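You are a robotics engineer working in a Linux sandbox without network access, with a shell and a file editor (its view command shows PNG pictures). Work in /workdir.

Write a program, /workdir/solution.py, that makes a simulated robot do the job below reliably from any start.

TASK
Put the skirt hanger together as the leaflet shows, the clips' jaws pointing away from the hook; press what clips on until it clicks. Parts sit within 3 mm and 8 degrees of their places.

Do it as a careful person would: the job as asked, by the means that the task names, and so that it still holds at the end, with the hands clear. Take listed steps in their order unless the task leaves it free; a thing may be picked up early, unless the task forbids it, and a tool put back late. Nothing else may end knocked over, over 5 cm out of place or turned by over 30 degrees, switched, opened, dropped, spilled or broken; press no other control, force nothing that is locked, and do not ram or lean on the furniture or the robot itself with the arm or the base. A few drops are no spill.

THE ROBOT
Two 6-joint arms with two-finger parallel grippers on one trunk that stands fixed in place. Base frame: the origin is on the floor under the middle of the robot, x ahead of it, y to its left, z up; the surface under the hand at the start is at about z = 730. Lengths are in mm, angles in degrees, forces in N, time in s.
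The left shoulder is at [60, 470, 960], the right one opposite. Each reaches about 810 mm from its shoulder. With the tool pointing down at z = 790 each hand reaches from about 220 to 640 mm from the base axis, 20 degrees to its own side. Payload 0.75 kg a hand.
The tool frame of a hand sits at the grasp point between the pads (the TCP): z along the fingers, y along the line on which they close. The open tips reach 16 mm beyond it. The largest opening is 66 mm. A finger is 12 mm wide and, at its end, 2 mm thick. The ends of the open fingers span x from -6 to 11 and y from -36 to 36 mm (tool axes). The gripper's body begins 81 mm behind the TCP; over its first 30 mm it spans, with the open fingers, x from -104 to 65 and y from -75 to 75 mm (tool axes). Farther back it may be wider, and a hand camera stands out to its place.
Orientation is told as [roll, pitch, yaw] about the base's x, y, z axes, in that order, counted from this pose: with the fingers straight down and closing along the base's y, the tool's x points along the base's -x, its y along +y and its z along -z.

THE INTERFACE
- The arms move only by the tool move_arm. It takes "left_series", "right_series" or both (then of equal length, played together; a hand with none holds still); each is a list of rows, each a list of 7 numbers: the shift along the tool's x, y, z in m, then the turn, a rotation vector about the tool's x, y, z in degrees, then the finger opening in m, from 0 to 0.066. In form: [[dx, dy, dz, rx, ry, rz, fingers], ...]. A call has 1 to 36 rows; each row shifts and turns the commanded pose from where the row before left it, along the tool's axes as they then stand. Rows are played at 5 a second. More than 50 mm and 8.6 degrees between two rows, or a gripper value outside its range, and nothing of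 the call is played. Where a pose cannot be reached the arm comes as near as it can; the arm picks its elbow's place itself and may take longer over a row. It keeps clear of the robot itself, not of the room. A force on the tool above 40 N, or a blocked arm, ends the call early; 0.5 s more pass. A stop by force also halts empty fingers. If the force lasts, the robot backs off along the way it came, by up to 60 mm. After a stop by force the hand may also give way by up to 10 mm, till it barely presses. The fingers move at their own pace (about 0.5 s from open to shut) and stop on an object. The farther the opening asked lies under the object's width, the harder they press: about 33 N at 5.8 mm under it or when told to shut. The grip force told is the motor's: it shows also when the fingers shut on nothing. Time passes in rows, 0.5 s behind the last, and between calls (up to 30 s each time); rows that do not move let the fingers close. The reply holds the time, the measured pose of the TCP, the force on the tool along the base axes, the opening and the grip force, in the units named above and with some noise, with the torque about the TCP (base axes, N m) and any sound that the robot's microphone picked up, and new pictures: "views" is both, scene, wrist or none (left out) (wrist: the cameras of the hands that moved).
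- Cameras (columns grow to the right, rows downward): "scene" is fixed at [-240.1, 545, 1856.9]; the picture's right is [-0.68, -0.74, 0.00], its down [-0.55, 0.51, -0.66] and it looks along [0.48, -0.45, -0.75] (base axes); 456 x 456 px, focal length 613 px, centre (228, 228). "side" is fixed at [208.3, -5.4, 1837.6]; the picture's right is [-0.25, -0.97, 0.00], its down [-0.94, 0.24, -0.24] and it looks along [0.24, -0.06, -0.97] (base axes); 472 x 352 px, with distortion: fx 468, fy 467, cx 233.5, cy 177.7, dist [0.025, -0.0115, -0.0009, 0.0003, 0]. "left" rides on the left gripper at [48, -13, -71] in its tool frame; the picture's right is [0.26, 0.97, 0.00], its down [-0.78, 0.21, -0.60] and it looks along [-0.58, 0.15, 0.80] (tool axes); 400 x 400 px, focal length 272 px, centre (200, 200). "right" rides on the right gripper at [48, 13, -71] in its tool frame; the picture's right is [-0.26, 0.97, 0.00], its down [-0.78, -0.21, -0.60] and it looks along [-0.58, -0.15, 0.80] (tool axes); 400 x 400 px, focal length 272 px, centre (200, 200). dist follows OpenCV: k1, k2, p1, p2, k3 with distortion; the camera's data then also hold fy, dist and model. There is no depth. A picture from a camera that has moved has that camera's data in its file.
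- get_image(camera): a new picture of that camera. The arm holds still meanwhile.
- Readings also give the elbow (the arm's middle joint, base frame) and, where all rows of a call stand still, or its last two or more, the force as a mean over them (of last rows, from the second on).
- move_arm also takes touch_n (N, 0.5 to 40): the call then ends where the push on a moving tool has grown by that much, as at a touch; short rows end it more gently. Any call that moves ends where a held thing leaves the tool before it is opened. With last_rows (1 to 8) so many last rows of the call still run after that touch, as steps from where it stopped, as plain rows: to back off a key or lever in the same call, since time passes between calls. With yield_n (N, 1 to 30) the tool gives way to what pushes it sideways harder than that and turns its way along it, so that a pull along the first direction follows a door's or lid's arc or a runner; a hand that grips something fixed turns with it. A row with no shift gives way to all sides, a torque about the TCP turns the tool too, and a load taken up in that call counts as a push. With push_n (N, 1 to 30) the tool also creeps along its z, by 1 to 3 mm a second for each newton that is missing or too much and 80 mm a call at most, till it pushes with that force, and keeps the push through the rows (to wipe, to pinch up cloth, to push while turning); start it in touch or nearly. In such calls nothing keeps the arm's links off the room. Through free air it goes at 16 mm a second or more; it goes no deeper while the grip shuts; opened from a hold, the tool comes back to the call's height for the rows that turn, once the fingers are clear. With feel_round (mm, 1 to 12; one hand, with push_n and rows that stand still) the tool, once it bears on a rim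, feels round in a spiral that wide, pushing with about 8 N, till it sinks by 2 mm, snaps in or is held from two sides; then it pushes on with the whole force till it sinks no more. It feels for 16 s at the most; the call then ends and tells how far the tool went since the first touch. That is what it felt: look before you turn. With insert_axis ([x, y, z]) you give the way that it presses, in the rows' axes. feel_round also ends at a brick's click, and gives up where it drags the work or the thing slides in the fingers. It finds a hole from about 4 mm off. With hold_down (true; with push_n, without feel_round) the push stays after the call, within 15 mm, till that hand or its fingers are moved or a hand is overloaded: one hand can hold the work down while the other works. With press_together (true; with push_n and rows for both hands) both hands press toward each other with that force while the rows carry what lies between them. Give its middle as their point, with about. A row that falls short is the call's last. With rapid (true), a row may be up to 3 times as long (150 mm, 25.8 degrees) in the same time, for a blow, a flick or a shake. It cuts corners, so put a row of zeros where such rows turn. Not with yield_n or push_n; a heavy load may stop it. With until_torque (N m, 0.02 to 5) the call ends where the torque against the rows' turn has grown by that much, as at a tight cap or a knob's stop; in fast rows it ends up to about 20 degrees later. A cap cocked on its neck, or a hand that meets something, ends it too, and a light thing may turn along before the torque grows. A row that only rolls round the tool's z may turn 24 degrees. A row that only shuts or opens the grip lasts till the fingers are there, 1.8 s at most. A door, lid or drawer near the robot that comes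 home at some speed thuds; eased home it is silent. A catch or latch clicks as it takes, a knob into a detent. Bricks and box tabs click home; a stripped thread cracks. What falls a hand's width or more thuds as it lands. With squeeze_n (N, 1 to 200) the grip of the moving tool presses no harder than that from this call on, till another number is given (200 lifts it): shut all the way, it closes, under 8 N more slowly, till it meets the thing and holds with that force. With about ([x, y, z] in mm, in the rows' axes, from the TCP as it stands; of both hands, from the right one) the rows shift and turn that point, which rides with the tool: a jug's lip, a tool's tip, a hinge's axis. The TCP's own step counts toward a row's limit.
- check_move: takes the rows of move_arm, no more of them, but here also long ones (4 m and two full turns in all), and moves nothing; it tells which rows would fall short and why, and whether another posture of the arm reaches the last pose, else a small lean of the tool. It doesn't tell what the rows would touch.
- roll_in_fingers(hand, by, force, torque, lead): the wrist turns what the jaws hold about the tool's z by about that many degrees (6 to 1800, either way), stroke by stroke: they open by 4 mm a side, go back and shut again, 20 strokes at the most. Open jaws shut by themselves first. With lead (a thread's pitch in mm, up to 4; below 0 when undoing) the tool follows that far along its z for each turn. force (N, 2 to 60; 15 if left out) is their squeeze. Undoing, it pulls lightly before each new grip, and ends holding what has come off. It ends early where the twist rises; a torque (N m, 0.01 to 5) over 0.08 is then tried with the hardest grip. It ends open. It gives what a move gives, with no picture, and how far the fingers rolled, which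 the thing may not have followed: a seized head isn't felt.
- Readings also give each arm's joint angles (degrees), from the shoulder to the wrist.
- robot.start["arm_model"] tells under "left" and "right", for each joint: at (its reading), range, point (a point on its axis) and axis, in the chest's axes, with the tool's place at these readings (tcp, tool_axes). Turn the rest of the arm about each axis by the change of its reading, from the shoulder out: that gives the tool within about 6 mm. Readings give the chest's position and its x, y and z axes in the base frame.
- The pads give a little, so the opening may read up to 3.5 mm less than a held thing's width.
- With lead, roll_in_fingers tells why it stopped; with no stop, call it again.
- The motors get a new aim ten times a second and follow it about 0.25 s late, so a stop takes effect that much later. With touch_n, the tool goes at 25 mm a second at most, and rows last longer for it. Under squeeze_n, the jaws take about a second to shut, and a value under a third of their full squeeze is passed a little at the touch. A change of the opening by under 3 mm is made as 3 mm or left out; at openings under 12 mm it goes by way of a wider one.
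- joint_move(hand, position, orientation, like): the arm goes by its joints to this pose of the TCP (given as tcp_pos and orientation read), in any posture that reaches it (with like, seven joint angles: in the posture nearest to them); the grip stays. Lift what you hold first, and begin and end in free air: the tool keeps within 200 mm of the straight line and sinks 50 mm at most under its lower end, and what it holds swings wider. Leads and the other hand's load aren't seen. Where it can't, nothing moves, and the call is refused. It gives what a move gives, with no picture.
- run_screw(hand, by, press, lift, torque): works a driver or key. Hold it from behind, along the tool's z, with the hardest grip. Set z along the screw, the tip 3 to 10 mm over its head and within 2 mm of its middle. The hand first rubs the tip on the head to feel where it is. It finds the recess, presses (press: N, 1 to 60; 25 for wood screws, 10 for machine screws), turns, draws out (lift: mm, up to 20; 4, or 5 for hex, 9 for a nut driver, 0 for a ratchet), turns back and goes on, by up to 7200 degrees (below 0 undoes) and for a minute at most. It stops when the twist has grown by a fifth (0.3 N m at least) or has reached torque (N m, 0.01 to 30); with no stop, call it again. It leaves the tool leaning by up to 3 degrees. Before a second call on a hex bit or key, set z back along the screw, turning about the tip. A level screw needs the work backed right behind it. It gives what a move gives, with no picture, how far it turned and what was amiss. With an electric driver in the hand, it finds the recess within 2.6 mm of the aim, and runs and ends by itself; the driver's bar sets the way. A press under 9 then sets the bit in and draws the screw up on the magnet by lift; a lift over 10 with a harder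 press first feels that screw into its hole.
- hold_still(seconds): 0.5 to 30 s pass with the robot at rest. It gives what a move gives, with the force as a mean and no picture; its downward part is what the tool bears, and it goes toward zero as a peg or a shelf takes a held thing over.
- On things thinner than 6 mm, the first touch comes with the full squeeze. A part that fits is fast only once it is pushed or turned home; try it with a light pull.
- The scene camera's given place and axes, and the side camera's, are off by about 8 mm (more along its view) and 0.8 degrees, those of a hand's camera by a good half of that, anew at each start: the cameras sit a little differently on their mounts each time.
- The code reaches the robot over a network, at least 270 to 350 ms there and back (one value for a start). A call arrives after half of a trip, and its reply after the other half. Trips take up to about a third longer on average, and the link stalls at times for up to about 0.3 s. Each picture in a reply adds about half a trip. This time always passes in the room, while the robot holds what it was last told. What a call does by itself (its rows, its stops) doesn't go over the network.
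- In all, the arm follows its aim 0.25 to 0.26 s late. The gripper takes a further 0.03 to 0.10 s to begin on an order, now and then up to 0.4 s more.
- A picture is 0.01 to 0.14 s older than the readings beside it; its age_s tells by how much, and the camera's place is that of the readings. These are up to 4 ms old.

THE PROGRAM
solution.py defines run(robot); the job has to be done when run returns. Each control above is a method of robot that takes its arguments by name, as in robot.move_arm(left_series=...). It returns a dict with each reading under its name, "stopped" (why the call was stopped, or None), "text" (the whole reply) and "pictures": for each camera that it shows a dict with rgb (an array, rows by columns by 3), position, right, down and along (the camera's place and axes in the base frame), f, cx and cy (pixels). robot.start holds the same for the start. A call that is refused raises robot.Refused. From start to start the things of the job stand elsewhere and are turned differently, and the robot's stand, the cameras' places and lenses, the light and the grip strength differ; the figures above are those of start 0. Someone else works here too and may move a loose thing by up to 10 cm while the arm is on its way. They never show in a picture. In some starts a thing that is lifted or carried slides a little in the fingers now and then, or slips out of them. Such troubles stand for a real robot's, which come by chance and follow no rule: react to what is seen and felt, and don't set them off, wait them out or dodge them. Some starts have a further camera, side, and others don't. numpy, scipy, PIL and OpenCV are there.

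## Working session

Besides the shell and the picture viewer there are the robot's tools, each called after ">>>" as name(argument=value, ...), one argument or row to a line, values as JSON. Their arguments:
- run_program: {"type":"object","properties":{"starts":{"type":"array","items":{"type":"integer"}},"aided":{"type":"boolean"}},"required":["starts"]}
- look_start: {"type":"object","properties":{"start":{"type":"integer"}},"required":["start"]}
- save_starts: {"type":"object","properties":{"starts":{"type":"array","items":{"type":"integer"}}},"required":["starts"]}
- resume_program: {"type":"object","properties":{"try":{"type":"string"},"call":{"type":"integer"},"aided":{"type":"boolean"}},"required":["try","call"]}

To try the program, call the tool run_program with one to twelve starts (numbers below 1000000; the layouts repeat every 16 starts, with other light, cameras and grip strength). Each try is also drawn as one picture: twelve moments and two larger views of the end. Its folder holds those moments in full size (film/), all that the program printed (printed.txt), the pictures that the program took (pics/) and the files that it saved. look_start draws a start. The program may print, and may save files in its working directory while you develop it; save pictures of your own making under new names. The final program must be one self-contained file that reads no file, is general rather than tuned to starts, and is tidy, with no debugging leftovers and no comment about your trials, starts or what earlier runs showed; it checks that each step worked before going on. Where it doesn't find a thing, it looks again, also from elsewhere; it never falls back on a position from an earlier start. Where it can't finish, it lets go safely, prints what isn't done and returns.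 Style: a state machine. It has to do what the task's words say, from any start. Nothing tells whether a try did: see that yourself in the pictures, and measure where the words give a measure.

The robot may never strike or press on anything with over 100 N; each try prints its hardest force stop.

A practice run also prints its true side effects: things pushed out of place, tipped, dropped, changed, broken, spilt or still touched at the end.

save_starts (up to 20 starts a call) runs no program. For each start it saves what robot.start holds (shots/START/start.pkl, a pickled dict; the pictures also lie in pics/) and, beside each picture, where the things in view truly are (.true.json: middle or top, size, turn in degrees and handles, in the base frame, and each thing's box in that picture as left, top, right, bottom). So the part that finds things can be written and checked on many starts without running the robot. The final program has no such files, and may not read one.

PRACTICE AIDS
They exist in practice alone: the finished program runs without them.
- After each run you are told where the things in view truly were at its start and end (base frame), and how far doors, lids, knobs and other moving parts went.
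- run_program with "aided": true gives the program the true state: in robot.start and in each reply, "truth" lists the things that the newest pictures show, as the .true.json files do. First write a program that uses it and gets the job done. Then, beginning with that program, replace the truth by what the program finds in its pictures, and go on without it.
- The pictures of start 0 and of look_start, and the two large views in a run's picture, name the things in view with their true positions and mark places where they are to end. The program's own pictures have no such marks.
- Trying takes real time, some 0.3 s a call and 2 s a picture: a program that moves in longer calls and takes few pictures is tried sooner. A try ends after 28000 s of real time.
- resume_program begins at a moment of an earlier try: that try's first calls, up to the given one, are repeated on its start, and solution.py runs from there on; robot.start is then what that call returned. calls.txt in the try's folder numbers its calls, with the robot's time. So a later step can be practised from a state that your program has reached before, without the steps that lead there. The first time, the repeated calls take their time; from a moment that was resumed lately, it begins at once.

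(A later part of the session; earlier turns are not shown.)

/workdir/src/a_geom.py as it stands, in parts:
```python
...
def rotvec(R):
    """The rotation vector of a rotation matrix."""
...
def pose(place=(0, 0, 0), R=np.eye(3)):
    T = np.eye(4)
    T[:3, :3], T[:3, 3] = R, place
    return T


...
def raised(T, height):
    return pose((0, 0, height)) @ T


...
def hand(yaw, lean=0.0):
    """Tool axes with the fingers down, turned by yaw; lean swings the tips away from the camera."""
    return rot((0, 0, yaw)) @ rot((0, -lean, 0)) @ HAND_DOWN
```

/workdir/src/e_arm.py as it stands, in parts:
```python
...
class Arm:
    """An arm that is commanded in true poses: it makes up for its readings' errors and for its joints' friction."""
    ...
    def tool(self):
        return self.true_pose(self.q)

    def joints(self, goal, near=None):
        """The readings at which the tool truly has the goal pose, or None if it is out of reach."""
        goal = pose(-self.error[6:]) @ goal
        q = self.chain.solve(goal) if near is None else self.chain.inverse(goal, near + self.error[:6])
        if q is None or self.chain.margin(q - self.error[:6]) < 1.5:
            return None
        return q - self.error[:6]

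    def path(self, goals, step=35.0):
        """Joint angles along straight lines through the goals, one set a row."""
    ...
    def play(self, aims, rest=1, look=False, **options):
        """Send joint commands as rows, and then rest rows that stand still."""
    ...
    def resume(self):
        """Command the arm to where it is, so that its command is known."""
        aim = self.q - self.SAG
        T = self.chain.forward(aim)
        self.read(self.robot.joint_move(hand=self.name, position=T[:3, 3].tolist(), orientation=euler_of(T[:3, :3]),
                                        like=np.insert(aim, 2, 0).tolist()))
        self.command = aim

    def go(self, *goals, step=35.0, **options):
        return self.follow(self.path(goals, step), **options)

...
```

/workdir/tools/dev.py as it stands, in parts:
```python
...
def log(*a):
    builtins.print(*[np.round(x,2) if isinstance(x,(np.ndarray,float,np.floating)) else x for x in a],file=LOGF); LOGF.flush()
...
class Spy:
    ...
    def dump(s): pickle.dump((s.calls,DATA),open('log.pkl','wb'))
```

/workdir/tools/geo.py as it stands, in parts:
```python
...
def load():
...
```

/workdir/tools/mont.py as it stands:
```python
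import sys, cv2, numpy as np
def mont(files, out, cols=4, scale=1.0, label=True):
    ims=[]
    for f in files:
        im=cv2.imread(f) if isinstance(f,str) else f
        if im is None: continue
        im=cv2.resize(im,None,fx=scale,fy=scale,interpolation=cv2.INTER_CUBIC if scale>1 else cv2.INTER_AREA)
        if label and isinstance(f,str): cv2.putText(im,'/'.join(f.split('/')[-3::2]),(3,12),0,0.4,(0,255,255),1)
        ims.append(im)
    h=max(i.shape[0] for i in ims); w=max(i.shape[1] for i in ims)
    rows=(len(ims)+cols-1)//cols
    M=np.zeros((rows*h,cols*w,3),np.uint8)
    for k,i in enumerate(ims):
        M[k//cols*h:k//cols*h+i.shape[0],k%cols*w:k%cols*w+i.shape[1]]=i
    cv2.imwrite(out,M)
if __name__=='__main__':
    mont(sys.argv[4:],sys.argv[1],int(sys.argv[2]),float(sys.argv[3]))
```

```bash
cd /workdir && cat src/d_vision.py src/e_arm.py; cat exp/e1.py tools/dev.py tools/build.sh
```

```text
# ---------------------------------------------------------------------------- vision

Fit = namedtuple("Fit", "pose seen share information")


def tones(rgb, white):
    """Red against green, green against blue and brightness, all as logarithms against the table's."""
    t = np.log(rgb + 6) - white
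    return t[..., 0] - t[..., 1], t[..., 1] - t[..., 2], t.mean(-1)


def table_white(rgb):
    """The table's colour: the bright, nearly grey part of a picture of it."""
    t = np.log(cv2.GaussianBlur(rgb[:230].astype(np.float32), (0, 0), 1) + 6)
    a, b, light = t[..., 0] - t[..., 1], t[..., 1] - t[..., 2], t.mean(-1)
    grey = (np.abs(a - 0.06) < 0.12) & (np.abs(b - 0.11) < 0.16) & (light > np.percentile(light, 30))
    return np.median(t[grey] if grey.sum() > 2000 else t.reshape(-1, 3), axis=0)


def likeness(tone, stuff):
    """How much colours look like a stuff, from 0 to 1."""
    a, b, light = tone
    grey = ramp(np.abs(a), 0.2, 0.1) * ramp(b, 0.24, 0.12)
    if stuff == WOOD:
        return ramp(b + 0.5 * a, 0.14, 0.28) * ramp(a, 0.0, 0.08) * ramp(b, 0.8, 0.65)
    if stuff == BROWN:
        return ramp(a - 0.6 * b, 0.02, 0.1) * ramp(a, 0.05, 0.13) * ramp(b, -0.08, -0.01)
    if stuff == PINK:
        return ramp(a - b, 0.15, 0.4) * ramp(b, 0.08, 0.0)
    if stuff == YELLOW:
        return ramp(b, 0.45, 0.7)
    if stuff == GREEN:
        return ramp(a, -0.1, -0.2)
    if stuff == DARK:
        return grey * ramp(light, -0.15, -0.45)
    return grey


def contrast(inner, outer, stuff):
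    """How much a change from the inner to the outer colour looks like the outline of a stuff."""
    darker = outer[2] - inner[2]
    change = np.sqrt(darker ** 2 + 4 * (inner[0] - outer[0]) ** 2 + 4 * (inner[1] - outer[1]) ** 2)
    if stuff == STEEL:
        return ramp(change, 0.04, 0.3) * (0.3 + 0.7 * likeness(inner, STEEL))
    if stuff == HOLE:
        return np.maximum(ramp(-darker, 0.1, 0.5), 0.6 * ramp(change, 0.05, 0.4))
    if stuff in (RIB, FINGER):
        return ramp(darker, 0.15, 0.6)
    if stuff == PIN:
        return ramp(outer[0] + outer[1] - inner[0] - inner[1], 0.05, 0.2)
    if stuff == LABEL:
        return np.clip(likeness(outer, PINK) - likeness(inner, PINK), 0, 1)
    gate = np.clip(likeness(inner, stuff) - likeness(outer, stuff), 0, 1)
    if stuff in (DARK, BROWN):
        gate = np.maximum(gate, 0.7 * ramp(darker, 0.15, 0.6) * ramp(inner[2], -0.2, -0.6))
    return gate


class View:
    """A hand camera's picture, with the camera's pose as the calibrated arm gives it."""

    def __init__(self, picture, camera, white):
        self.rgb = cv2.GaussianBlur(picture["rgb"].astype(np.float32), (0, 0), 0.6)
        self.f, self.centre = picture["f"], np.array([picture["cx"], picture["cy"]]) - 0.5
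        self.camera, self.white = camera, white
        self.size = np.array(self.rgb.shape[1::-1])
        self.blind = np.zeros(self.rgb.shape[:2], np.uint8)

    def pixels(self, points):
        """Where points, given in the camera's frame, lie in the picture."""
        return points[..., :2] / np.maximum(points[..., 2:], 1) * self.f + self.centre

    def mask_fingers(self, tool, opening):
        for k in (-1, 1):
            corners = np.array([(-1.1, 0, 15.7), (8.7, 0, 15.7), (8.7, 2.1, 15.7), (-1.1, 2.1, 15.7),
                                (-28, 7.4, -59), (20, 29, -45), (21, 5.5, -45), (-20, 60, -70), (27, 0, -62),
                                (14, 75, -62)])
            corners[:, 1] = k * (corners[:, 1] + opening / 2)
            uv = self.pixels(act(inv(self.camera) @ tool, corners))
            cv2.fillConvexPoly(self.blind, cv2.convexHull(np.clip(uv, -2e4, 2e4).astype(np.int32)), 1)
        self.blind = cv2.dilate(self.blind, cv2.getStructuringElement(cv2.MORPH_ELLIPSE, (9, 9)))

    def sample(self, image, uv, border=cv2.BORDER_REPLICATE):
        uv = uv.astype(np.float32)
        return cv2.remap(image, uv[..., 0], uv[..., 1], cv2.INTER_LINEAR, borderMode=border)

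    def shows(self, points):
        """Which points, given in the camera's frame, lie in the picture and clear of the fingers."""
        uv = self.pixels(points)
        inside = (points[..., 2] > 20) & (uv > 2).all(-1) & (uv < self.size - 3).all(-1)
        u, v = np.moveaxis(np.clip(uv, 0, self.size - 1).round().astype(int), -1, 0)
        return inside & (self.blind[v, u] == 0)

    def visible(self, shape, T, others):
        """The shape's edge points that should show, with their normals in the picture and their weights."""
        M = inv(self.camera) @ T
        eye = inv(M)[:3, 3]
        points, out, outline, crease = shape.contour(eye)
        i = np.flatnonzero((outline | crease) & self.shows(act(M, points)))
        pixel = act(M, points[i])[:, 2:] / self.f
        beside = out[i] * pixel * 2.5
        lost = shape.hides(eye, points[i] + unit(eye - points[i]) * (1 + shape.radius[i, None]))
        lost |= outline[i] & shape.hides(eye, points[i] + beside, np.where(shape.crisp[i], -1, shape.stuff[i]))
        for other, where in others:
            A = inv(where) @ T
            for side in (beside, -beside):
                lost |= other.hides(act(A, eye), act(A, points[i] + side))
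        i = i[~lost]
        uv = self.pixels(act(M, points[i]))
        run = (self.pixels(act(M, points[i] + 0.1 * shape.along[i])) - uv) * 10
        normal = unit(run)[:, ::-1] * (1, -1)
        normal *= np.sign((normal * (self.pixels(act(M, points[i] + 0.1 * out[i])) - uv)).sum(1))[:, None]
        weight = np.minimum(np.linalg.norm(run, axis=1) * shape.length[i] / 3, 1.5)
        return i, uv, normal, weight, crease[i]

    def profiles(self, uv, normal, stuff, crease, span):
        """Along each normal: offsets, how much each looks like the edge, and the edge's exact offset."""
        offsets = np.arange(-span - 3, span + 3.01, 0.5)
        grid = uv[:, None] + normal[:, None] * offsets[None, :, None]
        run = normal[:, None, ::-1] * (1, -1)
        rgb = sum(self.sample(self.rgb, grid + k * run) for k in (-1, 0, 1)) / 3
        tone = np.array(tones(rgb, self.white))
        inner, outer = np.roll(tone, 4, 2), np.roll(tone, -4, 2)
        gate = np.zeros(rgb.shape[:2])
        for s in np.unique(stuff):
            gate[stuff == s] = contrast(inner[:, stuff == s], outer[:, stuff == s], s)
        fold = crease & np.isin(stuff, (BROWN, DARK, YELLOW))
        fall = inner[2, fold] - outer[2, fold]
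        gate[fold] = np.maximum(ramp(fall, 0.05, 0.4), 0.4 * ramp(-fall, 0.05, 0.4))
        slope = np.linalg.norm(np.roll(rgb, -1, 1) - np.roll(rgb, 1, 1), axis=-1)
        before, after = np.roll(slope, 1, 1), np.roll(slope, -1, 1)
        free = (self.sample(self.blind, grid) == 0) & (grid > 0).all(-1) & (grid < self.size - 1).all(-1)
        score = gate * slope / (slope + 6) * ((slope >= before) & (slope > after) & free & (np.abs(offsets) <= span))
        exact = offsets + 0.25 * (before - after) / np.minimum(before - 2 * slope + after, -1e-6)
        return offsets, score, exact

    def motion(self, points, normal, pivot):
        """Pixels that edge points (camera frame) move along their normals per mm and degree about the pivot."""
        P = inv(self.camera) @ pivot
        g = np.c_[normal, -(normal * points[:, :2]).sum(1) / points[:, 2]] * self.f / points[:, 2:]
        return np.c_[g @ P[:3, :3], np.radians(np.cross(points - P[:3, 3], g)) @ P[:3, :3]]

    def search(self, J, weight, offsets, score, sigma, x):
        """The twist that lays the most edge points on edges, by ever finer random search."""
        random = np.random.default_rng(0)
        rows = np.arange(len(J))[::max(1, len(J) // 250)]
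        J, weight, score = J[rows], weight[rows], score[rows].astype(np.float32)
        reach = np.sqrt(((J * sigma) ** 2).sum(1)).mean()
        tries = random.normal(size=(2500, 6)) * sigma * 1.3
        tries[0] = 0
        for spread in (0.35, 0.2, 0.1, 0.05, 0.025):
            width = max(0.8, reach * spread)
            blurred = cv2.GaussianBlur(score, (0, 0), sigmaX=2 * width, sigmaY=0.01) * 5 * width
            index = np.clip(((tries @ J.T - offsets[0]) * 2).round().astype(int), 0, len(offsets) - 1)
            merit = np.minimum(blurred, 1)[np.arange(len(J)), index] @ weight / weight.sum()
            merit -= 0.008 * (((tries + x) / sigma) ** 2).sum(1)
            best = tries[np.argsort(-merit)[:25]]
            mixed = best[random.integers(25, size=(3, 1000))]
            tries = np.vstack([best, mixed[0] + 0.5 * (mixed[1] - mixed[2])
                               + random.normal(size=(1000, 6)) * sigma * spread * random.random((1000, 1))])
        return best[0]

    def fit(self, shape, guess, sigma, pivot=None, others=()):
        """The shape's pose. The guess is off by about sigma (3 shifts, 3 turns) in the axes of the pivot."""
        sigma = np.asarray(sigma, float)
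        pivot = pose(guess[:3, 3]) if pivot is None else pivot
        T, information = guess, np.zeros((6, 6))
        for span in (None, 5, 3, 2):
            i, uv, normal, weight, crease = self.visible(shape, T, others)
            if weight.sum() < 6:
                return Fit(T, weight.sum(), 0.0, information)

            def state():
                M = inv(self.camera) @ T
                points = act(M, shape.contour(inv(M)[:3, 3])[0][i])
                return (((self.pixels(points) - uv) * normal).sum(1), self.motion(points, normal, pivot),
                        untwist(inv(pivot) @ T @ inv(guess) @ pivot))

            if span is None:
                _, J, x = state()
                reach = np.clip(round(3 * np.percentile(np.sqrt(((J * sigma) ** 2).sum(1)), 80)), 4, 60)
                offsets, score, _ = self.profiles(uv, normal, shape.stuff[i], crease, reach)
                T = pivot @ twist(self.search(J, weight, offsets, score, sigma, x)) @ inv(pivot) @ T
                continue
            offsets, score, exact = self.profiles(uv, normal, shape.stuff[i], crease, span)
            pick = (np.arange(len(i)), (score * np.exp(-0.5 * (offsets / (0.6 * span)) ** 2)).argmax(1))
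            found, trust = exact[pick], ramp(score[pick], 0.05, 0.4)
            for scale in (span / 2.5, span / 4, span / 5):
                moved, J, x = state()
                miss = moved - found
                w = weight * trust / (1 + (miss / scale) ** 2) ** 2 / 0.6 ** 2
                information = J.T @ (J * w[:, None])
                step = np.linalg.solve(information + np.diag(sigma ** -2), -J.T @ (w * miss) - x / sigma ** 2)
                T = pivot @ twist(step) @ inv(pivot) @ T
        share = weight @ (trust * ramp(np.abs(state()[0] - found), 1.5, 0.7)) / weight.sum()
        return Fit(T, weight.sum(), share, information)


class Plan:
    """A map of the table from above, made of views."""
    CELL = 2.0
    X, Y = np.meshgrid(np.arange(150, 760, CELL), np.arange(-760, 560, CELL))

    def __init__(self, views):
        self.views = views

    def layer(self, stuff, z):
        """For each cell at height z: 1 if it looks like the stuff, -1 if not, 0 if no view shows it."""
        total, weights = np.zeros(self.X.shape), np.full(self.X.shape, 1e-4)
        for view in self.views:
            points = act(inv(view.camera), np.dstack([self.X, self.Y, np.full(self.X.shape, z)]))
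            steep = (view.camera[2, 3] - z) / np.linalg.norm(points, axis=-1)
            weight = view.shows(points) * steep ** 8 * (steep > 0.5)
            like = likeness(tones(view.rgb, view.white), stuff).astype(np.float32)
            total += weight * (2 * view.sample(like, view.pixels(points)) - 1)
            weights += weight
        return (total / weights).astype(np.float32)

    def spot(self, shape, stuff, z, top, period=360, count=1):
        """The best flat poses of a shape lying at height z, each with a score of at most 1."""
        layer = self.layer(stuff, z + top)
        blocks = [b[3] for b in shape.blocks if b[2] == stuff]
        half = int(max(np.linalg.norm(b, axis=1).max() for b in blocks) / self.CELL) + 9
        padded = np.pad(layer, half)
        best, turn = np.full(layer.shape, -9.0), np.zeros(layer.shape)
        for yaw in np.arange(0, period, min(10, 200 / half)):
            body = np.zeros((2 * half + 1,) * 2, np.uint8)
            for b in blocks:
                corners = b @ rot((0, 0, yaw))[:2, :2].T / self.CELL + half
                cv2.fillConvexPoly(body, (corners * 16).round().astype(np.int32), 1, shift=4)
            gap = cv2.distanceTransform(1 - body, cv2.DIST_L2, 3)
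            around = (gap > 2) & (gap < 6.5)
            stencil = (body / body.sum() - around / around.sum()) / 2
            score = cv2.matchTemplate(padded, stencil.astype(np.float32), cv2.TM_CCORR)
            turn[score > best], best = yaw, np.maximum(best, score)
        found = []
        for _ in range(count):
            cell = np.unravel_index(best.argmax(), best.shape)
            T = flat(self.X[cell], self.Y[cell], z, turn[cell])
            found.append((best[cell], T))
            local = np.abs(act(inv(T), np.dstack([self.X, self.Y, 0 * self.X]))[..., :2])
            best[(local < np.abs(np.vstack(blocks)).max(0) + 9).all(-1)] = -9
        return found


# ---------------------------------------------------------------------------- arms

JOINTS = [0, 1, 3, 4, 5, 6]
OPEN = 66.0


def euler(angles):
    return rot((0, 0, angles[2])) @ rot((0, angles[1], 0)) @ rot((angles[0], 0, 0)) @ HAND_DOWN


def euler_of(R):
    R = R @ HAND_DOWN
    return [float(a) for a in np.degrees([np.arctan2(R[2, 1], R[2, 2]), -np.arcsin(R[2, 0]),
                                          np.arctan2(R[1, 0], R[0, 0])])]


class Chain:
    """An arm's kinematics as its motors read it."""

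    def __init__(self, model, chest):
        self.at, self.limits = np.array(model["at"])[JOINTS], np.array(model["range"])[JOINTS]
        self.points = act(chest, np.array(model["point"])[JOINTS])
        self.axes = unit(np.array(model["axis"])[JOINTS]) @ chest[:3, :3].T
        u, _, v = np.linalg.svd(np.array(model["tool_axes"]).T)
        self.tool = chest @ pose(model["tcp"], u @ v)

    def forward(self, q, jacobian=False):
        """The tool's pose, and how it shifts (mm) and turns (degrees) per degree of each joint."""
        R, t, points, axes = np.eye(3), np.zeros(3), [], []
        for point, axis, angle in zip(self.points, self.axes, q - self.at):
            points.append(R @ point + t)
            axes.append(R @ axis)
            turn = rot(axes[-1] * angle)
            R, t = turn @ R, turn @ (t - points[-1]) + points[-1]
        T = pose(t, R) @ self.tool
        if not jacobian:
            return T
        return T, np.vstack([np.radians(np.cross(axes, T[:3, 3] - points)).T, np.transpose(axes)])

    def inverse(self, goal, q):
        """Joint angles near q that give the goal, or None."""
        scale = np.array([1, 1, 1, 3.5, 3.5, 3.5])
        for _ in range(25):
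            T, J = self.forward(q, True)
            miss = np.r_[goal[:3, 3] - T[:3, 3], rotvec(goal[:3, :3] @ T[:3, :3].T)] * scale
            if np.linalg.norm(miss) < 0.02:
                return q
            J = J * scale[:, None]
            step = np.linalg.solve(J.T @ J + 0.003 * np.eye(6), J.T @ miss)
            q = q + step * min(1, 25 / np.abs(step).max())
        return None

    def solve(self, goal):
        """Joint angles for the goal with the elbow up and the wrist unflipped, or None."""
        wrist = act(goal, (0, 0, -200)) - self.points[1]
        distance, across = np.linalg.norm(wrist), np.linalg.norm(wrist[:2])
        if not 230 < distance < 592:
            return None
        bend = np.degrees(np.arccos(distance / 606))
        slope = np.degrees(np.arctan2(wrist[2], across))
        bearing = np.degrees(np.arctan2(wrist[1], wrist[0]))
        q = np.array([bearing * self.axes[0, 2], 78.7 - slope - bend, 11.3 + 2 * bend, 0, 90 + slope - bend, 0])
        rest = rotvec(self.forward(q)[:3, :3].T @ goal[:3, :3])[2]
        q[5] = rest * np.sign(self.axes[5] @ self.tool[:3, 2])
        q = self.inverse(goal, q)
        if q is not None:
            q[5] = wrap(q[5])
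        return q

    def margin(self, q):
        """Degrees to the nearest joint limit or to a straight wrist."""
        return min((q - self.limits[:, 0]).min(), (self.limits[:, 1] - q).min(), q[4] - 8)


class Unreachable(Exception):
    pass


class Arm:
    """An arm that is commanded in true poses: it makes up for its readings' errors and for its joints' friction."""
    LAG = np.array([0.25, 0.65, 0.6, 0.35, 0.2, 0.3])
    SAG = np.array([0.0, 0.45, 0.05, 0.0, 0.05, 0.0])

    def __init__(self, robot, name):
        self.robot, self.name, start = robot, name, robot.start
        self.side = 1 if name == "left" else -1
        self.chain = Chain(start["arm_model"][name], pose(start["chest position"], np.array(start["chest axes"]).T))
        self.error = np.zeros(9)
        self.mount = pose((48, -12.7 * self.side, -71.1),
                          rot((-31.18, -24.0, 72.42) if name == "left" else (-25.7, -33.39, 100.81)))
        self.white = table_white(start["pictures"][name]["rgb"])
        self.opening = OPEN
        self.lag = {1: self.SAG - self.LAG, -1: self.SAG + self.LAG}
        self.read(start)
        self.command = self.q

    def read(self, reply):
        self.reply = reply
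        self.measured = pose(reply[self.name + "_tcp_pos"], euler(reply[self.name + "_orientation"]))
        q = np.array(reply[self.name + "_joint angles"])[JOINTS]
        exact = self.chain.inverse(self.measured, q)
        self.q = q if exact is None else exact
        self.width = reply[self.name + "_grip_width"]
        self.force = np.array(reply[self.name + "_ft_force"])

    def true_pose(self, q, error=None):
        error = self.error if error is None else error
        return pose(error[6:]) @ self.chain.forward(q + error[:6])

    @property
    def tool(self):
        return self.true_pose(self.q)

    def joints(self, goal, near=None):
        """The readings at which the tool truly has the goal pose, or None if it is out of reach."""
        goal = pose(-self.error[6:]) @ goal
        q = self.chain.solve(goal) if near is None else self.chain.inverse(goal, near + self.error[:6])
        if q is None or self.chain.margin(q - self.error[:6]) < 1.5:
            return None
        return q - self.error[:6]

    def path(self, goals, step=35.0):
        """Joint angles along straight lines through the goals, one set a row."""
        path, q = [], self.q
        for goal in goals:
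            end = self.joints(goal)
            if end is None:
                raise Unreachable(self.name)
            origin, begin = self.true_pose(q)[:3, 3], q
            turn = np.abs(end - begin)[[0, 3, 4, 5]].sum()
            count = int(max(np.linalg.norm(goal[:3, 3] - origin) / step, turn / 7.5)) + 1
            for f in np.arange(1, count + 1) / count:
                between = begin + f * (end - begin)
                T = pose(origin + f * (goal[:3, 3] - origin), self.true_pose(between)[:3, :3])
                q = self.joints(T, between)
                q = between if q is None or np.abs(q - between).max() > 20 else q
                path.append(q)
        return path

    def aims(self, path):
        """The commands that make the joints follow a path despite their friction."""
        aims, q, aim = [], self.q, self.command
        for goal in path:
            moves = np.abs(goal - q) > 0.02
            aim = np.where(moves, goal - np.where(goal > q, self.lag[1], self.lag[-1]), aim)
            q = np.where(moves, goal, q)
            aims.append(aim)
        return aims

    def play(self, aims, rest=1, look=False, **options):
        """Send joint commands as rows, and then rest rows that stand still."""
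        rows, reached, q = [], [], self.command
        for aim in list(aims) + [None] * rest:
            aim = q if aim is None else aim
            row = untwist(inv(self.chain.forward(q)) @ self.chain.forward(aim))
            parts = int(max(np.linalg.norm(row[:3]) / 45, np.linalg.norm(row[3:]) / 8)) + 1
            for f in np.arange(1, parts + 1) / parts:
                reached.append(q + f * (aim - q))
            q = aim
        for a, b in zip([self.command] + reached, reached):
            row = untwist(inv(self.chain.forward(a)) @ self.chain.forward(b))
            rows.append([*(row[:3] / 1000).tolist(), *row[3:].tolist(), self.opening / 1000])
        for first in range(0, len(rows), 36):
            last = min(first + 36, len(rows))
            if look and last == len(rows):
                options["views"] = "wrist"
            self.read(self.robot.move_arm(**{self.name + "_series": rows[first:last]}, **options))
            self.command = reached[last - 1]
            if self.reply["stopped"] or np.abs(self.q - self.command).max() > 12:
                self.resume()
                return False
        return True

    def resume(self):
        """Command the arm to where it is, so that its command is known."""
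        aim = self.q - self.SAG
        T = self.chain.forward(aim)
        self.read(self.robot.joint_move(hand=self.name, position=T[:3, 3].tolist(), orientation=euler_of(T[:3, :3]),
                                        like=np.insert(aim, 2, 0).tolist()))
        self.command = aim

    def go(self, *goals, step=35.0, **options):
        return self.follow(self.path(goals, step), **options)

    def follow(self, path, **options):
        before = ([self.q] + path)[-2]
        done = self.play(self.aims(path), **options)
        if done:
            lag = self.q - self.command
            for sense in (1, -1):
                slid = (sense * (path[-1] - before) > 0.1) & (sense * (self.q - before) > 0.1)
                self.lag[sense] = np.where(slid & (np.abs(lag - self.SAG) < 3 * self.LAG),
                                           0.4 * self.lag[sense] + 0.6 * lag, self.lag[sense])
        return done

    def grip(self, opening, **options):
        self.opening = float(np.clip(opening, 0, OPEN))
        return self.play([], rest=3, **options)

    def view(self):
        """What the hand's camera sees now."""
        if self.name not in self.reply.get("pictures", {}):
            self.read(self.robot.get_image(camera=self.name))
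        view = View(self.reply["pictures"][self.name], self.tool @ self.mount, self.white)
        view.mask_fingers(self.tool, self.width)
        return view

    def find_mount(self):
        """Find how the camera sits on the hand, from the open fingers in its picture."""
        self.view()
        view = View(self.reply["pictures"][self.name], np.eye(4), self.white)
        fit = view.fit(finger_shape(self.width), inv(self.mount), (3.2, 3.2, 6, 0.35, 0.35, 0.35), np.eye(4))
        if fit.share > 0.75:
            self.mount = inv(fit.pose)
        return fit.share > 0.75


def run(robot):
    robot=Spy(robot)
    try: body(robot)
    finally: robot.dump()
def body(robot):
    L=Arm(robot,'left');R=Arm(robot,'right'); rng=np.random.default_rng(0)
    L.resume();R.resume()
    L.go(pose((300,350,950),hand(-20)))
    for A in(R,L):
        s=A.side
        A.go(pose((380,60*s-50,900),hand(-50*s)),look=True); log(A.name,'mount',A.find_mount(),untwist(A.mount))
        for k in range(14):
            goal=pose((rng.uniform(300,440),(rng.uniform(-220,-20) if s<0 else rng.uniform(20,120)),800),hand(rng.uniform(-70,70)-50*s,rng.uniform(0,15)))
            if A.joints(goal) is None: continue
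            A.go(raised(goal,25)); A.go(goal,step=8)
            for j in range(3):
                es=[]
                for it in range(4):
                    es.append(A.tool[:3,3]-goal[:3,3]); DATA.append((A.name,A.q,A.command,A.joints(goal),robot.n))
                    if it<3: A.go(goal)
                log(A.name,j,np.round(es,1).tolist(),rotvec(A.tool[:3,:3]@goal[:3,:3].T))
                if j==0: goal=pose((*rng.normal(size=2)*1.5,0))@goal; A.go(goal)
                if j==1: goal=raised(goal,-6); A.go(goal,step=2)
        log(A.lag)
        A.go(pose((300,350*s,950),hand(0)))

# ---- DEV
import builtins, pickle, time as _time
LOGF=open('out.txt','w'); DATA=[]
def log(*a):
    builtins.print(*[np.round(x,2) if isinstance(x,(np.ndarray,float,np.floating)) else x for x in a],file=LOGF); LOGF.flush()
np.set_printoptions(suppress=True,linewidth=220,precision=2)
class Spy:
    def __init__(s,robot): s.r=robot; s.start=robot.start; s.Refused=robot.Refused; s.n=0; s.calls=[('start',{},robot.start)]
    def __getattr__(s,k):
        def f(**kw):
            r=getattr(s.r,k)(**kw); s.n+=1; s.calls.append((k,kw,r))
            extra={a:b for a,b in r.items() if not any(a.startswith(p) for p in('left_','right_','chest','time','text','pictures','truth','stopped')) and 'joints allow' not in a}
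            if r.get('stopped') or extra: log('   #%d t=%s'%(s.n,r.get('time')),k,'STOP' if r.get('stopped') else '',r.get('stopped') or '',extra)
            return r
        return f
    def dump(s): pickle.dump((s.calls,DATA),open('log.pkl','wb'))
#!/bin/bash
# usage: build.sh [experiment file]
cd /workdir
if [ -n "$1" ]; then cat src/*.py tools/dev.py "$1" > solution.py; else cat src/*.py > solution.py; fi
cat src/*.py > tools/lib.py
python3 -m py_compile solution.py
```

```bash
cd /workdir && ls runs/006_start0/pics | head -80 | tr '\n' ' '; python3 - <<'E'
import pickle,numpy as np
np.set_printoptions(suppress=True,linewidth=200,precision=1)
L=pickle.load(open('runs/006_start0/log.pkl','rb'))
k=0
for e in L:
    r=e['r']
    if r.get('pictures'):
        a=e['arm']; print(k,a,e['tag'],r[a+'_tcp_pos'],r[a+'_orientation'],r[a+'_grip_width']); k+=1
E
```

```text
000_left.json 000_left.png 000_right.json 000_right.png 000_scene.json 000_scene.png 000_side.json 000_side.png 004_right.json 004_right.png 005_right.json 005_right.png 006_right.json 006_right.png 008_right.json 008_right.png 009_right.json 009_right.png 010_right.json 010_right.png 012_right.json 012_right.png 013_right.json 013_right.png 015_right.json 015_right.png 016_right.json 016_right.png 017_right.json 017_right.png 019_right.json 019_right.png 020_right.json 020_right.png 022_right.json 022_right.png 023_right.json 023_right.png 024_right.json 024_right.png 026_right.json 026_right.png 027_right.json 027_right.png 029_right.json 029_right.png 030_right.json 030_right.png 032_right.json 032_right.png 033_right.json 033_right.png 035_right.json 035_right.png 036_right.json 036_right.png 038_right.json 038_right.png 039_right.json 039_right.png 041_right.json 041_right.png 042_right.json 042_right.png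 117_left.json 117_left.png 118_left.json 118_left.png 119_left.json 119_left.png 121_left.json 121_left.png 122_left.json 122_left.png 123_left.json 123_left.png 124_left.json 124_left.png 125_left.json 125_left.png Traceback (most recent call last):
  File "<stdin>", line 8, in <module>
KeyError: 'arm'
```

```bash
cd /workdir && python3 - <<'E'
import pickle,numpy as np,glob,sys
sys.path.insert(0,'tools')
from mont import mont
np.set_printoptions(suppress=True,linewidth=200,precision=1)
L=pickle.load(open('runs/006_start0/log.pkl','rb'))
k=0
for e in L:
    r=e['r']
    if r.get('pictures') and 'arm' in e and e['arm']=='right':
        a=e['arm']; print(k,a,e['tag'],r[a+'_tcp_pos'],r[a+'_orientation'],r[a+'_grip_width']); k+=1
f=sorted(glob.glob('runs/006_start0/pics/*_right.png'))
mont(f[:24:2],'v/m.png',4,0.8)
E
```

```text
0 right finger [380.2, -153.4, 880.3] [-0.4, 0.3, 49.7] 65.9
1 right finger [380.8, -152.6, 879.9] [-0.4, 0.5, 49.7] 44.9
2 right finger [381.4, -152.0, 880.3] [-0.4, 0.4, 49.7] 30.0
3 right finger [381.6, -151.4, 880.3] [-0.4, 0.2, 49.7] 20.0
4 right finger [381.2, -151.8, 880.3] [-0.4, 0.4, 49.7] 12.0
5 right finger [381.7, -151.2, 880.3] [-0.4, 0.2, 49.7] 0.0
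6 right view [371.4, 97.1, 818.7] [23.0, 3.0, -41.7] 65.7
7 right view [381.9, -48.7, 791.4] [12.0, -14.1, 4.0] 65.7
8 right view [351.4, -167.6, 804.9] [0.9, -4.4, 24.7] 65.7
9 right view [332.7, -200.8, 821.0] [-2.5, -24.0, 46.9] 65.7
10 right view [350.4, -7.9, 877.1] [2.5, -2.6, -8.0] 65.7
11 right view [367.4, -254.4, 815.0] [-13.0, -14.2, 83.7] 65.7
12 right view [385.1, -54.1, 856.8] [-2.8, -5.5, 74.6] 65.7
13 right view [436.9, -149.5, 854.9] [-2.5, -1.0, 115.6] 65.7
14 right view [470.7, -43.7, 830.6] [-21.1, -2.9, 135.1] 65.7
15 right view [501.8, -233.3, 815.5] [-3.0, 0.5, 134.2] 65.7
16 right view [364.5, -259.9, 841.3] [-6.5, -6.6, 85.1] 65.7
17 right view [483.4, -169.2, 859.8] [-15.2, 2.7, 144.9] 65.7
18 right view [373.9, -169.3, 823.7] [-7.8, -7.5, 93.4] 65.7
19 right view [400.2, -2.9, 813.0] [5.8, -9.3, 14.6] 65.7
20 right view [294.6, -121.4, 810.1] [5.6, -4.9, -6.5] 65.7
21 right view [396.4, -86.4, 811.5] [-10.4, -20.1, 77.4] 65.7
22 right view [335.2, -427.9, 874.4] [-2.2, -3.5, 56.4] 65.7
23 right view [496.2, -515.9, 824.4] [-4.5, 0.6, 110.6] 65.7
24 right view [381.9, -404.1, 817.5] [-14.9, -8.5, 83.8] 65.7
25 right view [312.3, -398.2, 865.2] [-1.5, -5.2, 34.9] 65.7
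26 right view [399.0, -489.2, 822.1] [-4.7, -7.5, 36.4] 65.7
27 right view [457.7, -507.1, 870.9] [-13.5, 6.3, 124.8] 65.7
```

View /workdir/v/m.png

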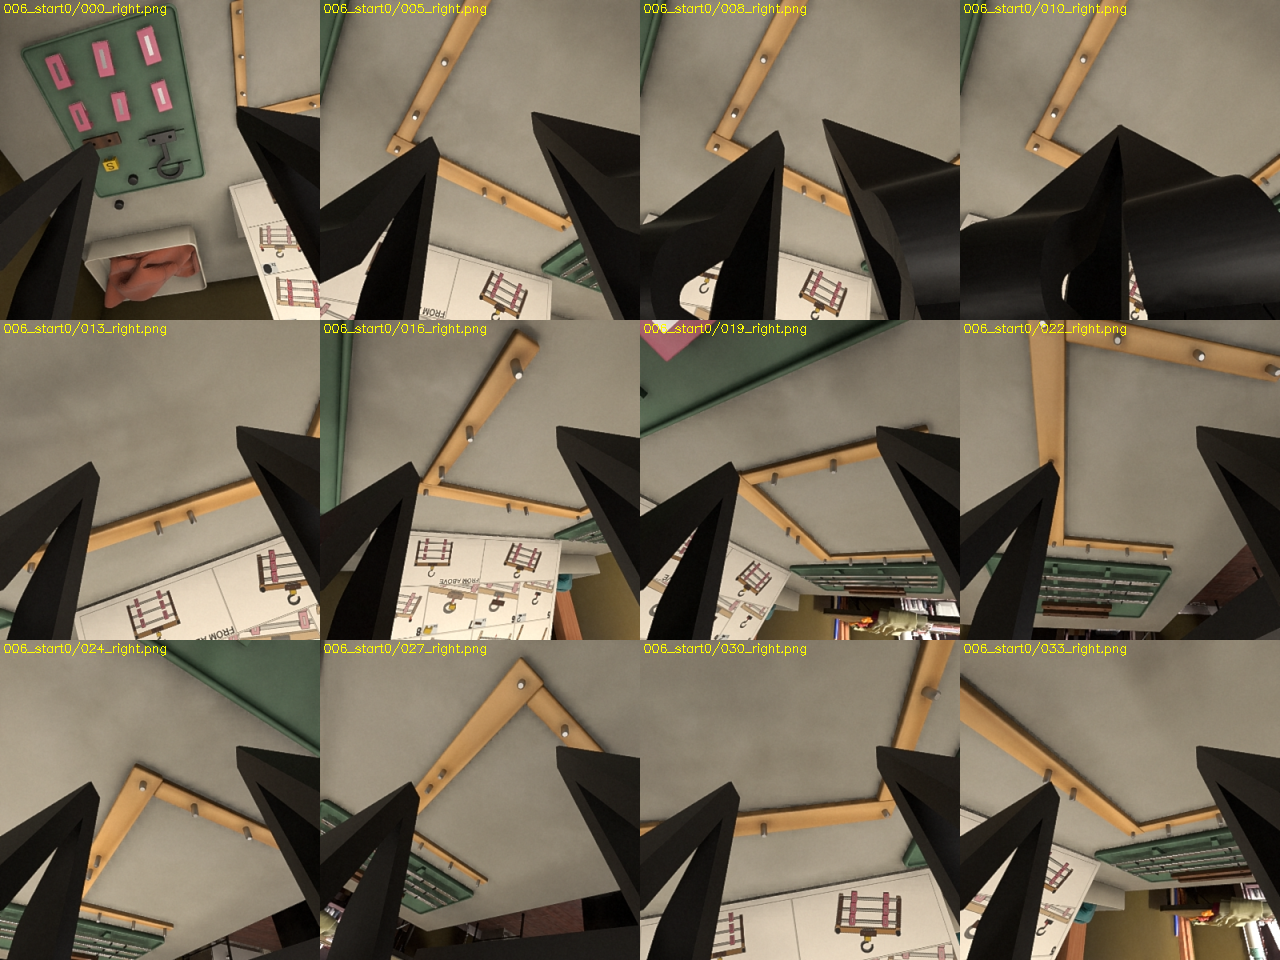

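```bash
cd /workdir && python3 - <<'E'
import pickle,numpy as np,sys
np.set_printoptions(suppress=True,linewidth=220,precision=2)
calls,D=pickle.load(open('runs/007_start3/log.pkl','rb'))
prev=None
for k,(a,q,c,g,n) in enumerate(D[12:72]):
    print(n, 'lag',q-c,'dq',(q-prev[0]) if prev else '','err',q-g)
    prev=(q,c)
E
```

```text
19 lag [-0.3   0.47 -0.11 -0.28  0.35  0.64] dq  err [ 0.07 -0.15 -0.16 -0.2   0.32  0.24]
20 lag [ 0.34  0.49  0.27 -0.19 -0.25  0.14] dq [-0.04  0.12  0.38  0.09 -0.79 -0.51] err [ 0.03 -0.04  0.22 -0.11 -0.47 -0.27]
21 lag [ 0.31  0.65  0.5  -0.01  0.46 -0.16] dq [-0.03  0.18 -0.61  0.18  0.86  0.33] err [ 0.    0.14 -0.4   0.08  0.39  0.06]
22 lag [ 0.31  1.24 -0.09  0.07  0.09  0.4 ] dq [ 0.   -0.01  0.13 -0.13 -0.23  0.1 ] err [ 0.01  0.14 -0.27 -0.05  0.15  0.15]
23 lag [-0.34  1.32 -0.01 -0.2   0.26  0.19] dq [ 0.1  -0.    0.4  -0.15 -0.01 -0.09] err [ 0.01  0.22 -0.03 -0.17  0.23 -0.05]
24 lag [-0.24  1.31  0.01 -0.36  0.21 -0.11] dq [ 0.1  -0.01  0.04 -0.15 -0.04  0.12] err [ 0.12  0.21  0.01 -0.32  0.18  0.07]
25 lag [ 0.42  1.29  0.05 -0.37  0.1   0.42] dq [-0.01 -0.02  0.04 -0.01 -0.12  0.1 ] err [ 0.11  0.19  0.05 -0.33  0.06  0.17]
26 lag [ 0.34  1.28  0.72 -0.15  0.15  0.08] dq [-0.08 -0.01  0.01  0.22  0.01 -0.34] err [ 0.03  0.18  0.06 -0.12  0.08 -0.17]
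27 lag [ 0.29  0.53 -0.07  0.18  0.29 -0.39] dq [-0.04  0.52 -0.04  0.44 -0.65 -0.09] err [-0.    0.02 -0.09  0.28  0.22 -0.21]
28 lag [ 0.29  1.11 -0.06  0.09  0.45 -0.25] dq [-0.   -0.01  0.03 -0.31  0.16  0.14] err [-0.01  0.01 -0.06 -0.03  0.38 -0.07]
29 lag [ 0.27  1.12 -0.06 -0.13  0.43 -0.32] dq [-0.02  0.01  0.01  0.01 -0.01 -0.02] err [-0.03  0.02 -0.06 -0.03  0.36 -0.09]
30 lag [-0.29  1.13  0.   -0.33  0.04  0.12] dq [ 0.09  0.01  0.06 -0.2  -0.39  0.44] err [ 0.07  0.03  0.   -0.23 -0.03  0.34]
32 lag [ 0.4   0.44 -0.09 -0.36  0.36  0.96] dq [-15.51  -5.57   7.46   0.22  10.41 -41.43] err [ 0.08 -0.08 -0.08 -0.25  0.3   0.5 ]
33 lag [ 0.39  0.59 -0.26 -0.36  0.61  0.93] dq [-0.03  0.2  -0.12 -0.01  0.07 -0.03] err [ 0.04  0.12 -0.2  -0.26  0.37  0.47]
34 lag [0.41 1.19 0.01 0.06 0.12 0.27] dq [ 0.02 -0.03  0.27  0.42 -0.49 -0.66] err [ 0.06  0.09  0.06  0.16 -0.11 -0.2 ]
35 lag [ 0.26  1.17  0.77  0.17  0.05 -0.41] dq [-0.15 -0.01  0.05 -0.1   0.03  0.01] err [-0.09  0.07  0.11  0.06 -0.08 -0.19]
36 lag [-0.19  1.35 -0.06 -0.23  0.17  0.21] dq [ 0.27  0.04  0.11 -0.39 -0.04  0.62] err [ 0.17  0.25 -0.04 -0.33  0.    0.43]
37 lag [ 0.47  1.33  0.02 -0.23  0.04  0.46] dq [-0.04 -0.03  0.1   0.11 -0.13 -0.31] err [ 0.13  0.23  0.06 -0.22 -0.13  0.12]
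38 lag [ 0.4   1.3   0.76 -0.24 -0.21  0.18] dq [-0.07 -0.03  0.04  0.13 -0.21 -0.36] err [ 0.05  0.2   0.1  -0.1  -0.34 -0.24]
39 lag [ 0.37  1.34  0.63 -0.23  0.1  -0.28] dq [-0.03  0.04 -0.13  0.07  0.31 -0.08] err [ 0.02  0.24 -0.03 -0.03 -0.03 -0.32]
40 lag [ 0.31  0.37  0.03 -0.05  0.23 -0.15] dq [-0.06  0.37  0.25  0.22 -0.76  0.08] err [-0.04 -0.1   0.08  0.16  0.06 -0.19]
41 lag [-0.27  0.45  0.73 -0.11  0.01  0.22] dq [ 0.03  0.09  0.01 -0.37 -0.26  0.37] err [-0.01 -0.02  0.08 -0.21 -0.2   0.18]
42 lag [-0.27  0.46  0.71 -0.32  0.    0.4 ] dq [ 0.    0.01 -0.02  0.09  0.08 -0.06] err [-0.01 -0.01  0.07 -0.12 -0.11  0.12]
43 lag [-0.25  0.49  0.65 -0.32  0.03  0.31] dq [ 0.01  0.03 -0.06  0.    0.03 -0.09] err [ 0.01  0.02  0.01 -0.12 -0.08  0.04]
45 lag [-0.3   0.48  0.16 -0.15 -0.07 -0.11] dq [ 15.99  -0.76   0.09  -4.79   1.68 117.09] err [-0.    0.01  0.21 -0.17 -0.28 -0.12]
46 lag [-0.3   0.5   0.82 -0.3   0.01  0.04] dq [ 0.    0.02 -0.02  0.07  0.13  0.16] err [-0.    0.03  0.19 -0.1  -0.14  0.03]
47 lag [-0.25  1.14  0.68 -0.17  0.09  0.17] dq [ 0.05  0.01 -0.14  0.13  0.17 -0.14] err [ 0.05  0.04  0.05  0.03  0.03 -0.1 ]
48 lag [ 0.25  1.1   0.75  0.26 -0.08 -0.16] dq [-0.15 -0.04  0.05  0.22 -0.15 -0.09] err [-0.1   0.    0.09  0.25 -0.13 -0.19]
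49 lag [-0.44  1.16  0.58  0.24  0.37 -0.29] dq [ 0.11  0.03 -0.11 -0.02  0.39  0.02] err [-0.14  0.06 -0.08  0.22  0.29 -0.32]
50 lag [-0.43  1.14  0.03  0.27  0.02 -0.31] dq [ 0.1  -0.03  0.03  0.03 -0.32 -0.02] err [-0.05  0.04 -0.05  0.25 -0.02 -0.34]
51 lag [-0.42  1.12  0.09  0.27  0.19 -0.3 ] dq [ 0.01 -0.02  0.06 -0.   -0.04  0.01] err [-0.03  0.02  0.01  0.25 -0.06 -0.33]
52 lag [-0.4   1.1   0.13  0.27  0.18 -0.38] dq [ 0.02 -0.02  0.04  0.   -0.02 -0.08] err [-0.01  0.    0.04  0.25 -0.08 -0.41]
53 lag [-0.2   0.15  0.18  0.09  0.05 -0.28] dq [ 0.19  0.39  0.19 -0.21 -0.75  0.14] err [ 0.18 -0.33  0.1   0.07  0.02 -0.31]
54 lag [ 0.4   0.35  0.71  0.03  0.01 -0.36] dq [-0.12  0.2  -0.05 -0.05 -0.06 -0.08] err [ 0.06 -0.13  0.05  0.01 -0.04 -0.39]
55 lag [ 0.42  0.29  0.67  0.03  0.24 -0.38] dq [-0.02  0.02 -0.03  0.    0.02 -0.02] err [ 0.04 -0.11  0.01  0.02 -0.02 -0.41]
56 lag [ 0.41  0.32  0.62  0.04  0.26 -0.39] dq [-0.01  0.03 -0.06  0.    0.03 -0.01] err [ 0.02 -0.08 -0.04  0.02  0.01 -0.42]
58 lag [-0.38  0.17  0.42 -0.29 -0.27  0.43] dq [ -11.96    2.25   -4.08   20.95    1.57 -160.33] err [ 0.   -0.23  0.34  0.02 -0.31 -0.03]
59 lag [-0.33  0.38  1.    0.11  0.02 -0.18] dq [ 0.05  0.35  0.    0.07  0.07 -0.18] err [ 0.06  0.12  0.35  0.09 -0.24 -0.21]
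60 lag [ 0.39  1.23  0.97 -0.   -0.25 -0.13] dq [-0.03  0.   -0.03 -0.12 -0.27  0.05] err [ 0.03  0.13  0.32 -0.02 -0.51 -0.16]
61 lag [ 0.38  1.25  0.89 -0.34 -0.18 -0.11] dq [-0.01  0.02 -0.09 -0.02  0.07  0.01] err [ 0.01  0.15  0.23 -0.04 -0.44 -0.14]
62 lag [-0.5   1.25  0.81  0.16 -0.15 -0.25] dq [-0.04 -0.04  0.02  0.51 -0.03 -0.07] err [-0.12  0.15  0.16  0.46 -0.41 -0.28]
63 lag [-0.36  1.25  0.69  0.05  0.11 -0.1 ] dq [ 0.14 -0.01 -0.12 -0.43  0.25  0.15] err [ 0.02  0.15  0.03  0.03 -0.15 -0.13]
64 lag [ 0.39  1.27  0.67 -0.19 -0.03 -0.21] dq [ 0.    0.03 -0.04 -0.26 -0.04 -0.03] err [ 0.02  0.17 -0.01 -0.23 -0.2  -0.16]
65 lag [ 0.3   1.21  0.72 -0.01 -0.11 -0.13] dq [-0.09 -0.06  0.06  0.52 -0.08  0.07] err [-0.07  0.11  0.05  0.29 -0.28 -0.09]
66 lag [-0.35  0.21  0.36 -0.12 -0.13  0.29] dq [ 0.09  0.46  0.15 -0.23 -0.49 -0.4 ] err [ 0.02 -0.13  0.08 -0.16  0.01 -0.15]
67 lag [-0.34  0.34  0.79  0.   -0.06 -0.13] dq [0.01 0.13 0.04 0.29 0.07 0.07] err [ 0.03  0.    0.12  0.13  0.08 -0.08]
68 lag [ 0.33  0.35  0.76  0.16 -0.02 -0.18] dq [-0.06  0.02 -0.03 -0.01  0.03 -0.05] err [-0.04  0.02  0.08  0.13  0.12 -0.13]
69 lag [-0.42  0.32  0.78  0.17 -0.2  -0.2 ] dq [-0.01 -0.04  0.02  0.01 -0.18 -0.02] err [-0.05 -0.02  0.1   0.14 -0.07 -0.15]
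71 lag [ 0.3   0.47  0.1  -0.    0.2  -0.05] dq [  8.73  -1.83   1.37 -30.58  -4.89 149.49] err [-0.07  0.13 -0.12  0.    0.38  0.14]
72 lag [-0.35  1.24  0.11 -0.01  0.15  0.22] dq [ 0.02  0.01  0.08 -0.   -0.28 -0.36] err [-0.05  0.14 -0.04  0.    0.1  -0.22]
73 lag [-0.36  1.21  0.17  0.04  0.13 -0.17] dq [-0.01 -0.03  0.06  0.05 -0.08  0.16] err [-0.06  0.11  0.03  0.05  0.02 -0.06]
74 lag [-0.33  1.21  0.67  0.26  0.29 -0.24] dq [ 0.03  0.   -0.03  0.22  0.16 -0.03] err [-0.03  0.11 -0.01  0.27  0.18 -0.09]
75 lag [-0.37  1.16  0.85  0.34  0.16 -0.32] dq [-0.02 -0.04  0.01  0.09 -0.05 -0.09] err [-0.07 -0.03  0.17  0.34  0.05 -0.18]
76 lag [-0.35  0.39  0.82  0.37 -0.02 -0.23] dq [ 0.02 -0.   -0.03  0.03 -0.17  0.09] err [-0.05 -0.03  0.14  0.37 -0.13 -0.08]
77 lag [-0.34  0.42  0.76  0.37  0.07 -0.23] dq [ 0.01  0.03 -0.06  0.    0.03  0.  ] err [-0.04  0.    0.08  0.38 -0.1  -0.08]
78 lag [-0.33  0.43  0.74  0.37  0.08 -0.22] dq [ 0.01  0.01 -0.02  0.    0.01  0.01] err [-0.03  0.01  0.06  0.38 -0.09 -0.08]
79 lag [-0.32  0.41  0.15 -0.01  0.15  0.05] dq [ 0.02  0.69  0.07 -0.55 -0.68  0.51] err [-0.01 -0.    0.   -0.    0.04  0.2 ]
80 lag [-0.24  0.43  0.16 -0.27  0.25  0.57] dq [ 0.07  0.02  0.01 -0.26  0.07  0.07] err [ 0.06  0.01  0.01 -0.27  0.11  0.27]
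81 lag [ 0.33  0.45  0.15  0.27 -0.02 -0.03] dq [-0.09  0.02 -0.    0.58 -0.27 -0.6 ] err [-0.03  0.04  0.01  0.31 -0.16 -0.34]
82 lag [-0.29  1.1   0.22  0.2   0.45 -0.15] dq [ 0.04 -0.04  0.06 -0.1   0.44  0.22] err [ 0.01  0.    0.07  0.21  0.28 -0.12]
```

```bash
cd /workdir && cat > exp/e2.py <<'E'
def run(robot):
    robot=Spy(robot)
    try: body(robot)
    finally: robot.dump()
def body(robot):
    L=Arm(robot,'left');R=Arm(robot,'right'); rng=np.random.default_rng(0)
    L.resume();R.resume()
    L.go(pose((300,350,950),hand(-20)))
    for A in(R,L):
        s=A.side
        for k in range(12):
            goal=pose((rng.uniform(300,440),(rng.uniform(-220,-20) if s<0 else rng.uniform(20,120)),780),hand(rng.uniform(-70,70)-50*s,rng.uniform(0,15)))
            if A.joints(goal) is None: continue
            A.go(raised(goal,25))
            for method in 'AB':
                es=[]
                bias=A.SAG.copy()
                for it in range(4):
                    if it==2: goal=pose((*rng.normal(size=2)*1.5,0))@goal
                    q=A.joints(goal); up=A.joints(raised(goal,8),q)-q
                    sense=np.where(up>0,-1,1)
                    if method=='A':
                        d=np.where(np.abs(up)>0.6,up,-sense*0.6)
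                        if it==0: lag=np.where(sense>0,A.lag[1],A.lag[-1])
                        back=q+d-np.where(sense>0,A.lag[-1],A.lag[1])
                        A.play([back,back]+[q+d*f-lag for f in(0.75,0.5,0.3,0.15,0.05,0)],rest=1)
                        lag=A.q-A.command
                    else:
                        A.play([q-bias+A.LAG*sense*f*(-1)**i for i,f in enumerate(np.linspace(1.8,0,10)) for _ in range(1)],rest=1)
                        bias=A.q-A.command
                    es.append(A.tool[:3,3]-goal[:3,3]); DATA.append((A.name,A.q,A.command,q,robot.n))
                r1=rotvec(A.tool[:3,:3]@goal[:3,:3].T)
                g2=raised(goal,-4); q2=A.joints(g2,q)
                if method=='A': A.play([q+(q2-q)*f-lag for f in(0.25,0.5,0.75,1)],rest=1)
                else: A.play([q+(q2-q)*f-bias+np.where(np.abs(q2-q)>.05,A.LAG*sense*.8,0) for f in(0.25,0.5,0.75,1)],rest=1)
                es.append(A.tool[:3,3]-g2[:3,3])
                log(A.name,method,np.round(es,1).tolist(),r1,rotvec(A.tool[:3,:3]@goal[:3,:3].T))
        A.go(pose((300,350*s,950),hand(0)))
E
tools/build.sh exp/e2.py
```

```text
(no output)
```

>>> run_program(
  starts=[3],
)

```text
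start 3: the program ran to its end; ended at 737 s after 269 calls; force stops 0; side effects: none; picture: runs/008_start3/film.png
truly, at the start (base frame, mm): hanger frame middle [399.0, -101.0, 741.0], turned -87.0 degrees; clip bar middle [450.0, 180.0, 748.0], turned 0.0 degrees; clip bar middle [450.0, 223.0, 748.0], turned 0.0 degrees; clip bar middle [450.0, 266.0, 748.0], turned 0.0 degrees; side strip middle [450.0, 310.0, 747.0], turned -90.0 degrees; side strip middle [450.0, 356.0, 747.0], turned -90.0 degrees; skirt clip middle [335.0, -321.0, 745.0], turned -86.0 degrees; skirt clip middle [335.0, -394.0, 745.0], turned -95.0 degrees; skirt clip middle [335.0, -470.0, 745.0], turned -88.0 degrees; skirt clip middle [413.0, -321.0, 745.0], turned -86.0 degrees; skirt clip middle [413.0, -394.0, 745.0], turned -95.0 degrees; skirt clip middle [413.0, -470.0, 745.0], turned -88.0 degrees; hanger hook middle [534.0, -340.0, 746.0], turned -90.0 degrees; head plate middle [472.0, -455.0, 739.0], turned -90.0 degrees; size marker middle [523.0, -455.0, 743.0], turned -90.0 degrees; corner cap middle [575.0, -425.0, 742.0], turned 0.0 degrees
truly, at the end (base frame, mm): hanger frame middle [399.0, -101.0, 741.0], turned -87.0 degrees; clip bar middle [450.0, 180.0, 748.0], turned 0.0 degrees; clip bar middle [450.0, 223.0, 748.0], turned 0.0 degrees; clip bar middle [450.0, 266.0, 748.0], turned 0.0 degrees; side strip middle [450.0, 310.0, 747.0], turned -90.0 degrees; side strip middle [450.0, 356.0, 747.0], turned -90.0 degrees; skirt clip middle [335.0, -321.0, 745.0], turned -86.0 degrees; skirt clip middle [335.0, -394.0, 745.0], turned -95.0 degrees; skirt clip middle [335.0, -470.0, 745.0], turned -88.0 degrees; skirt clip middle [413.0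, -321.0, 745.0], turned -86.0 degrees; skirt clip middle [413.0, -394.0, 745.0], turned -95.0 degrees; skirt clip middle [413.0, -470.0, 745.0], turned -88.0 degrees; hanger hook middle [534.0, -340.0, 746.0], turned -90.0 degrees; head plate middle [472.0, -455.0, 739.0], turned -90.0 degrees; size marker middle [523.0, -455.0, 743.0], turned -90.0 degrees; corner cap middle [575.0, -425.0, 742.0], turned 0.0 degrees
```

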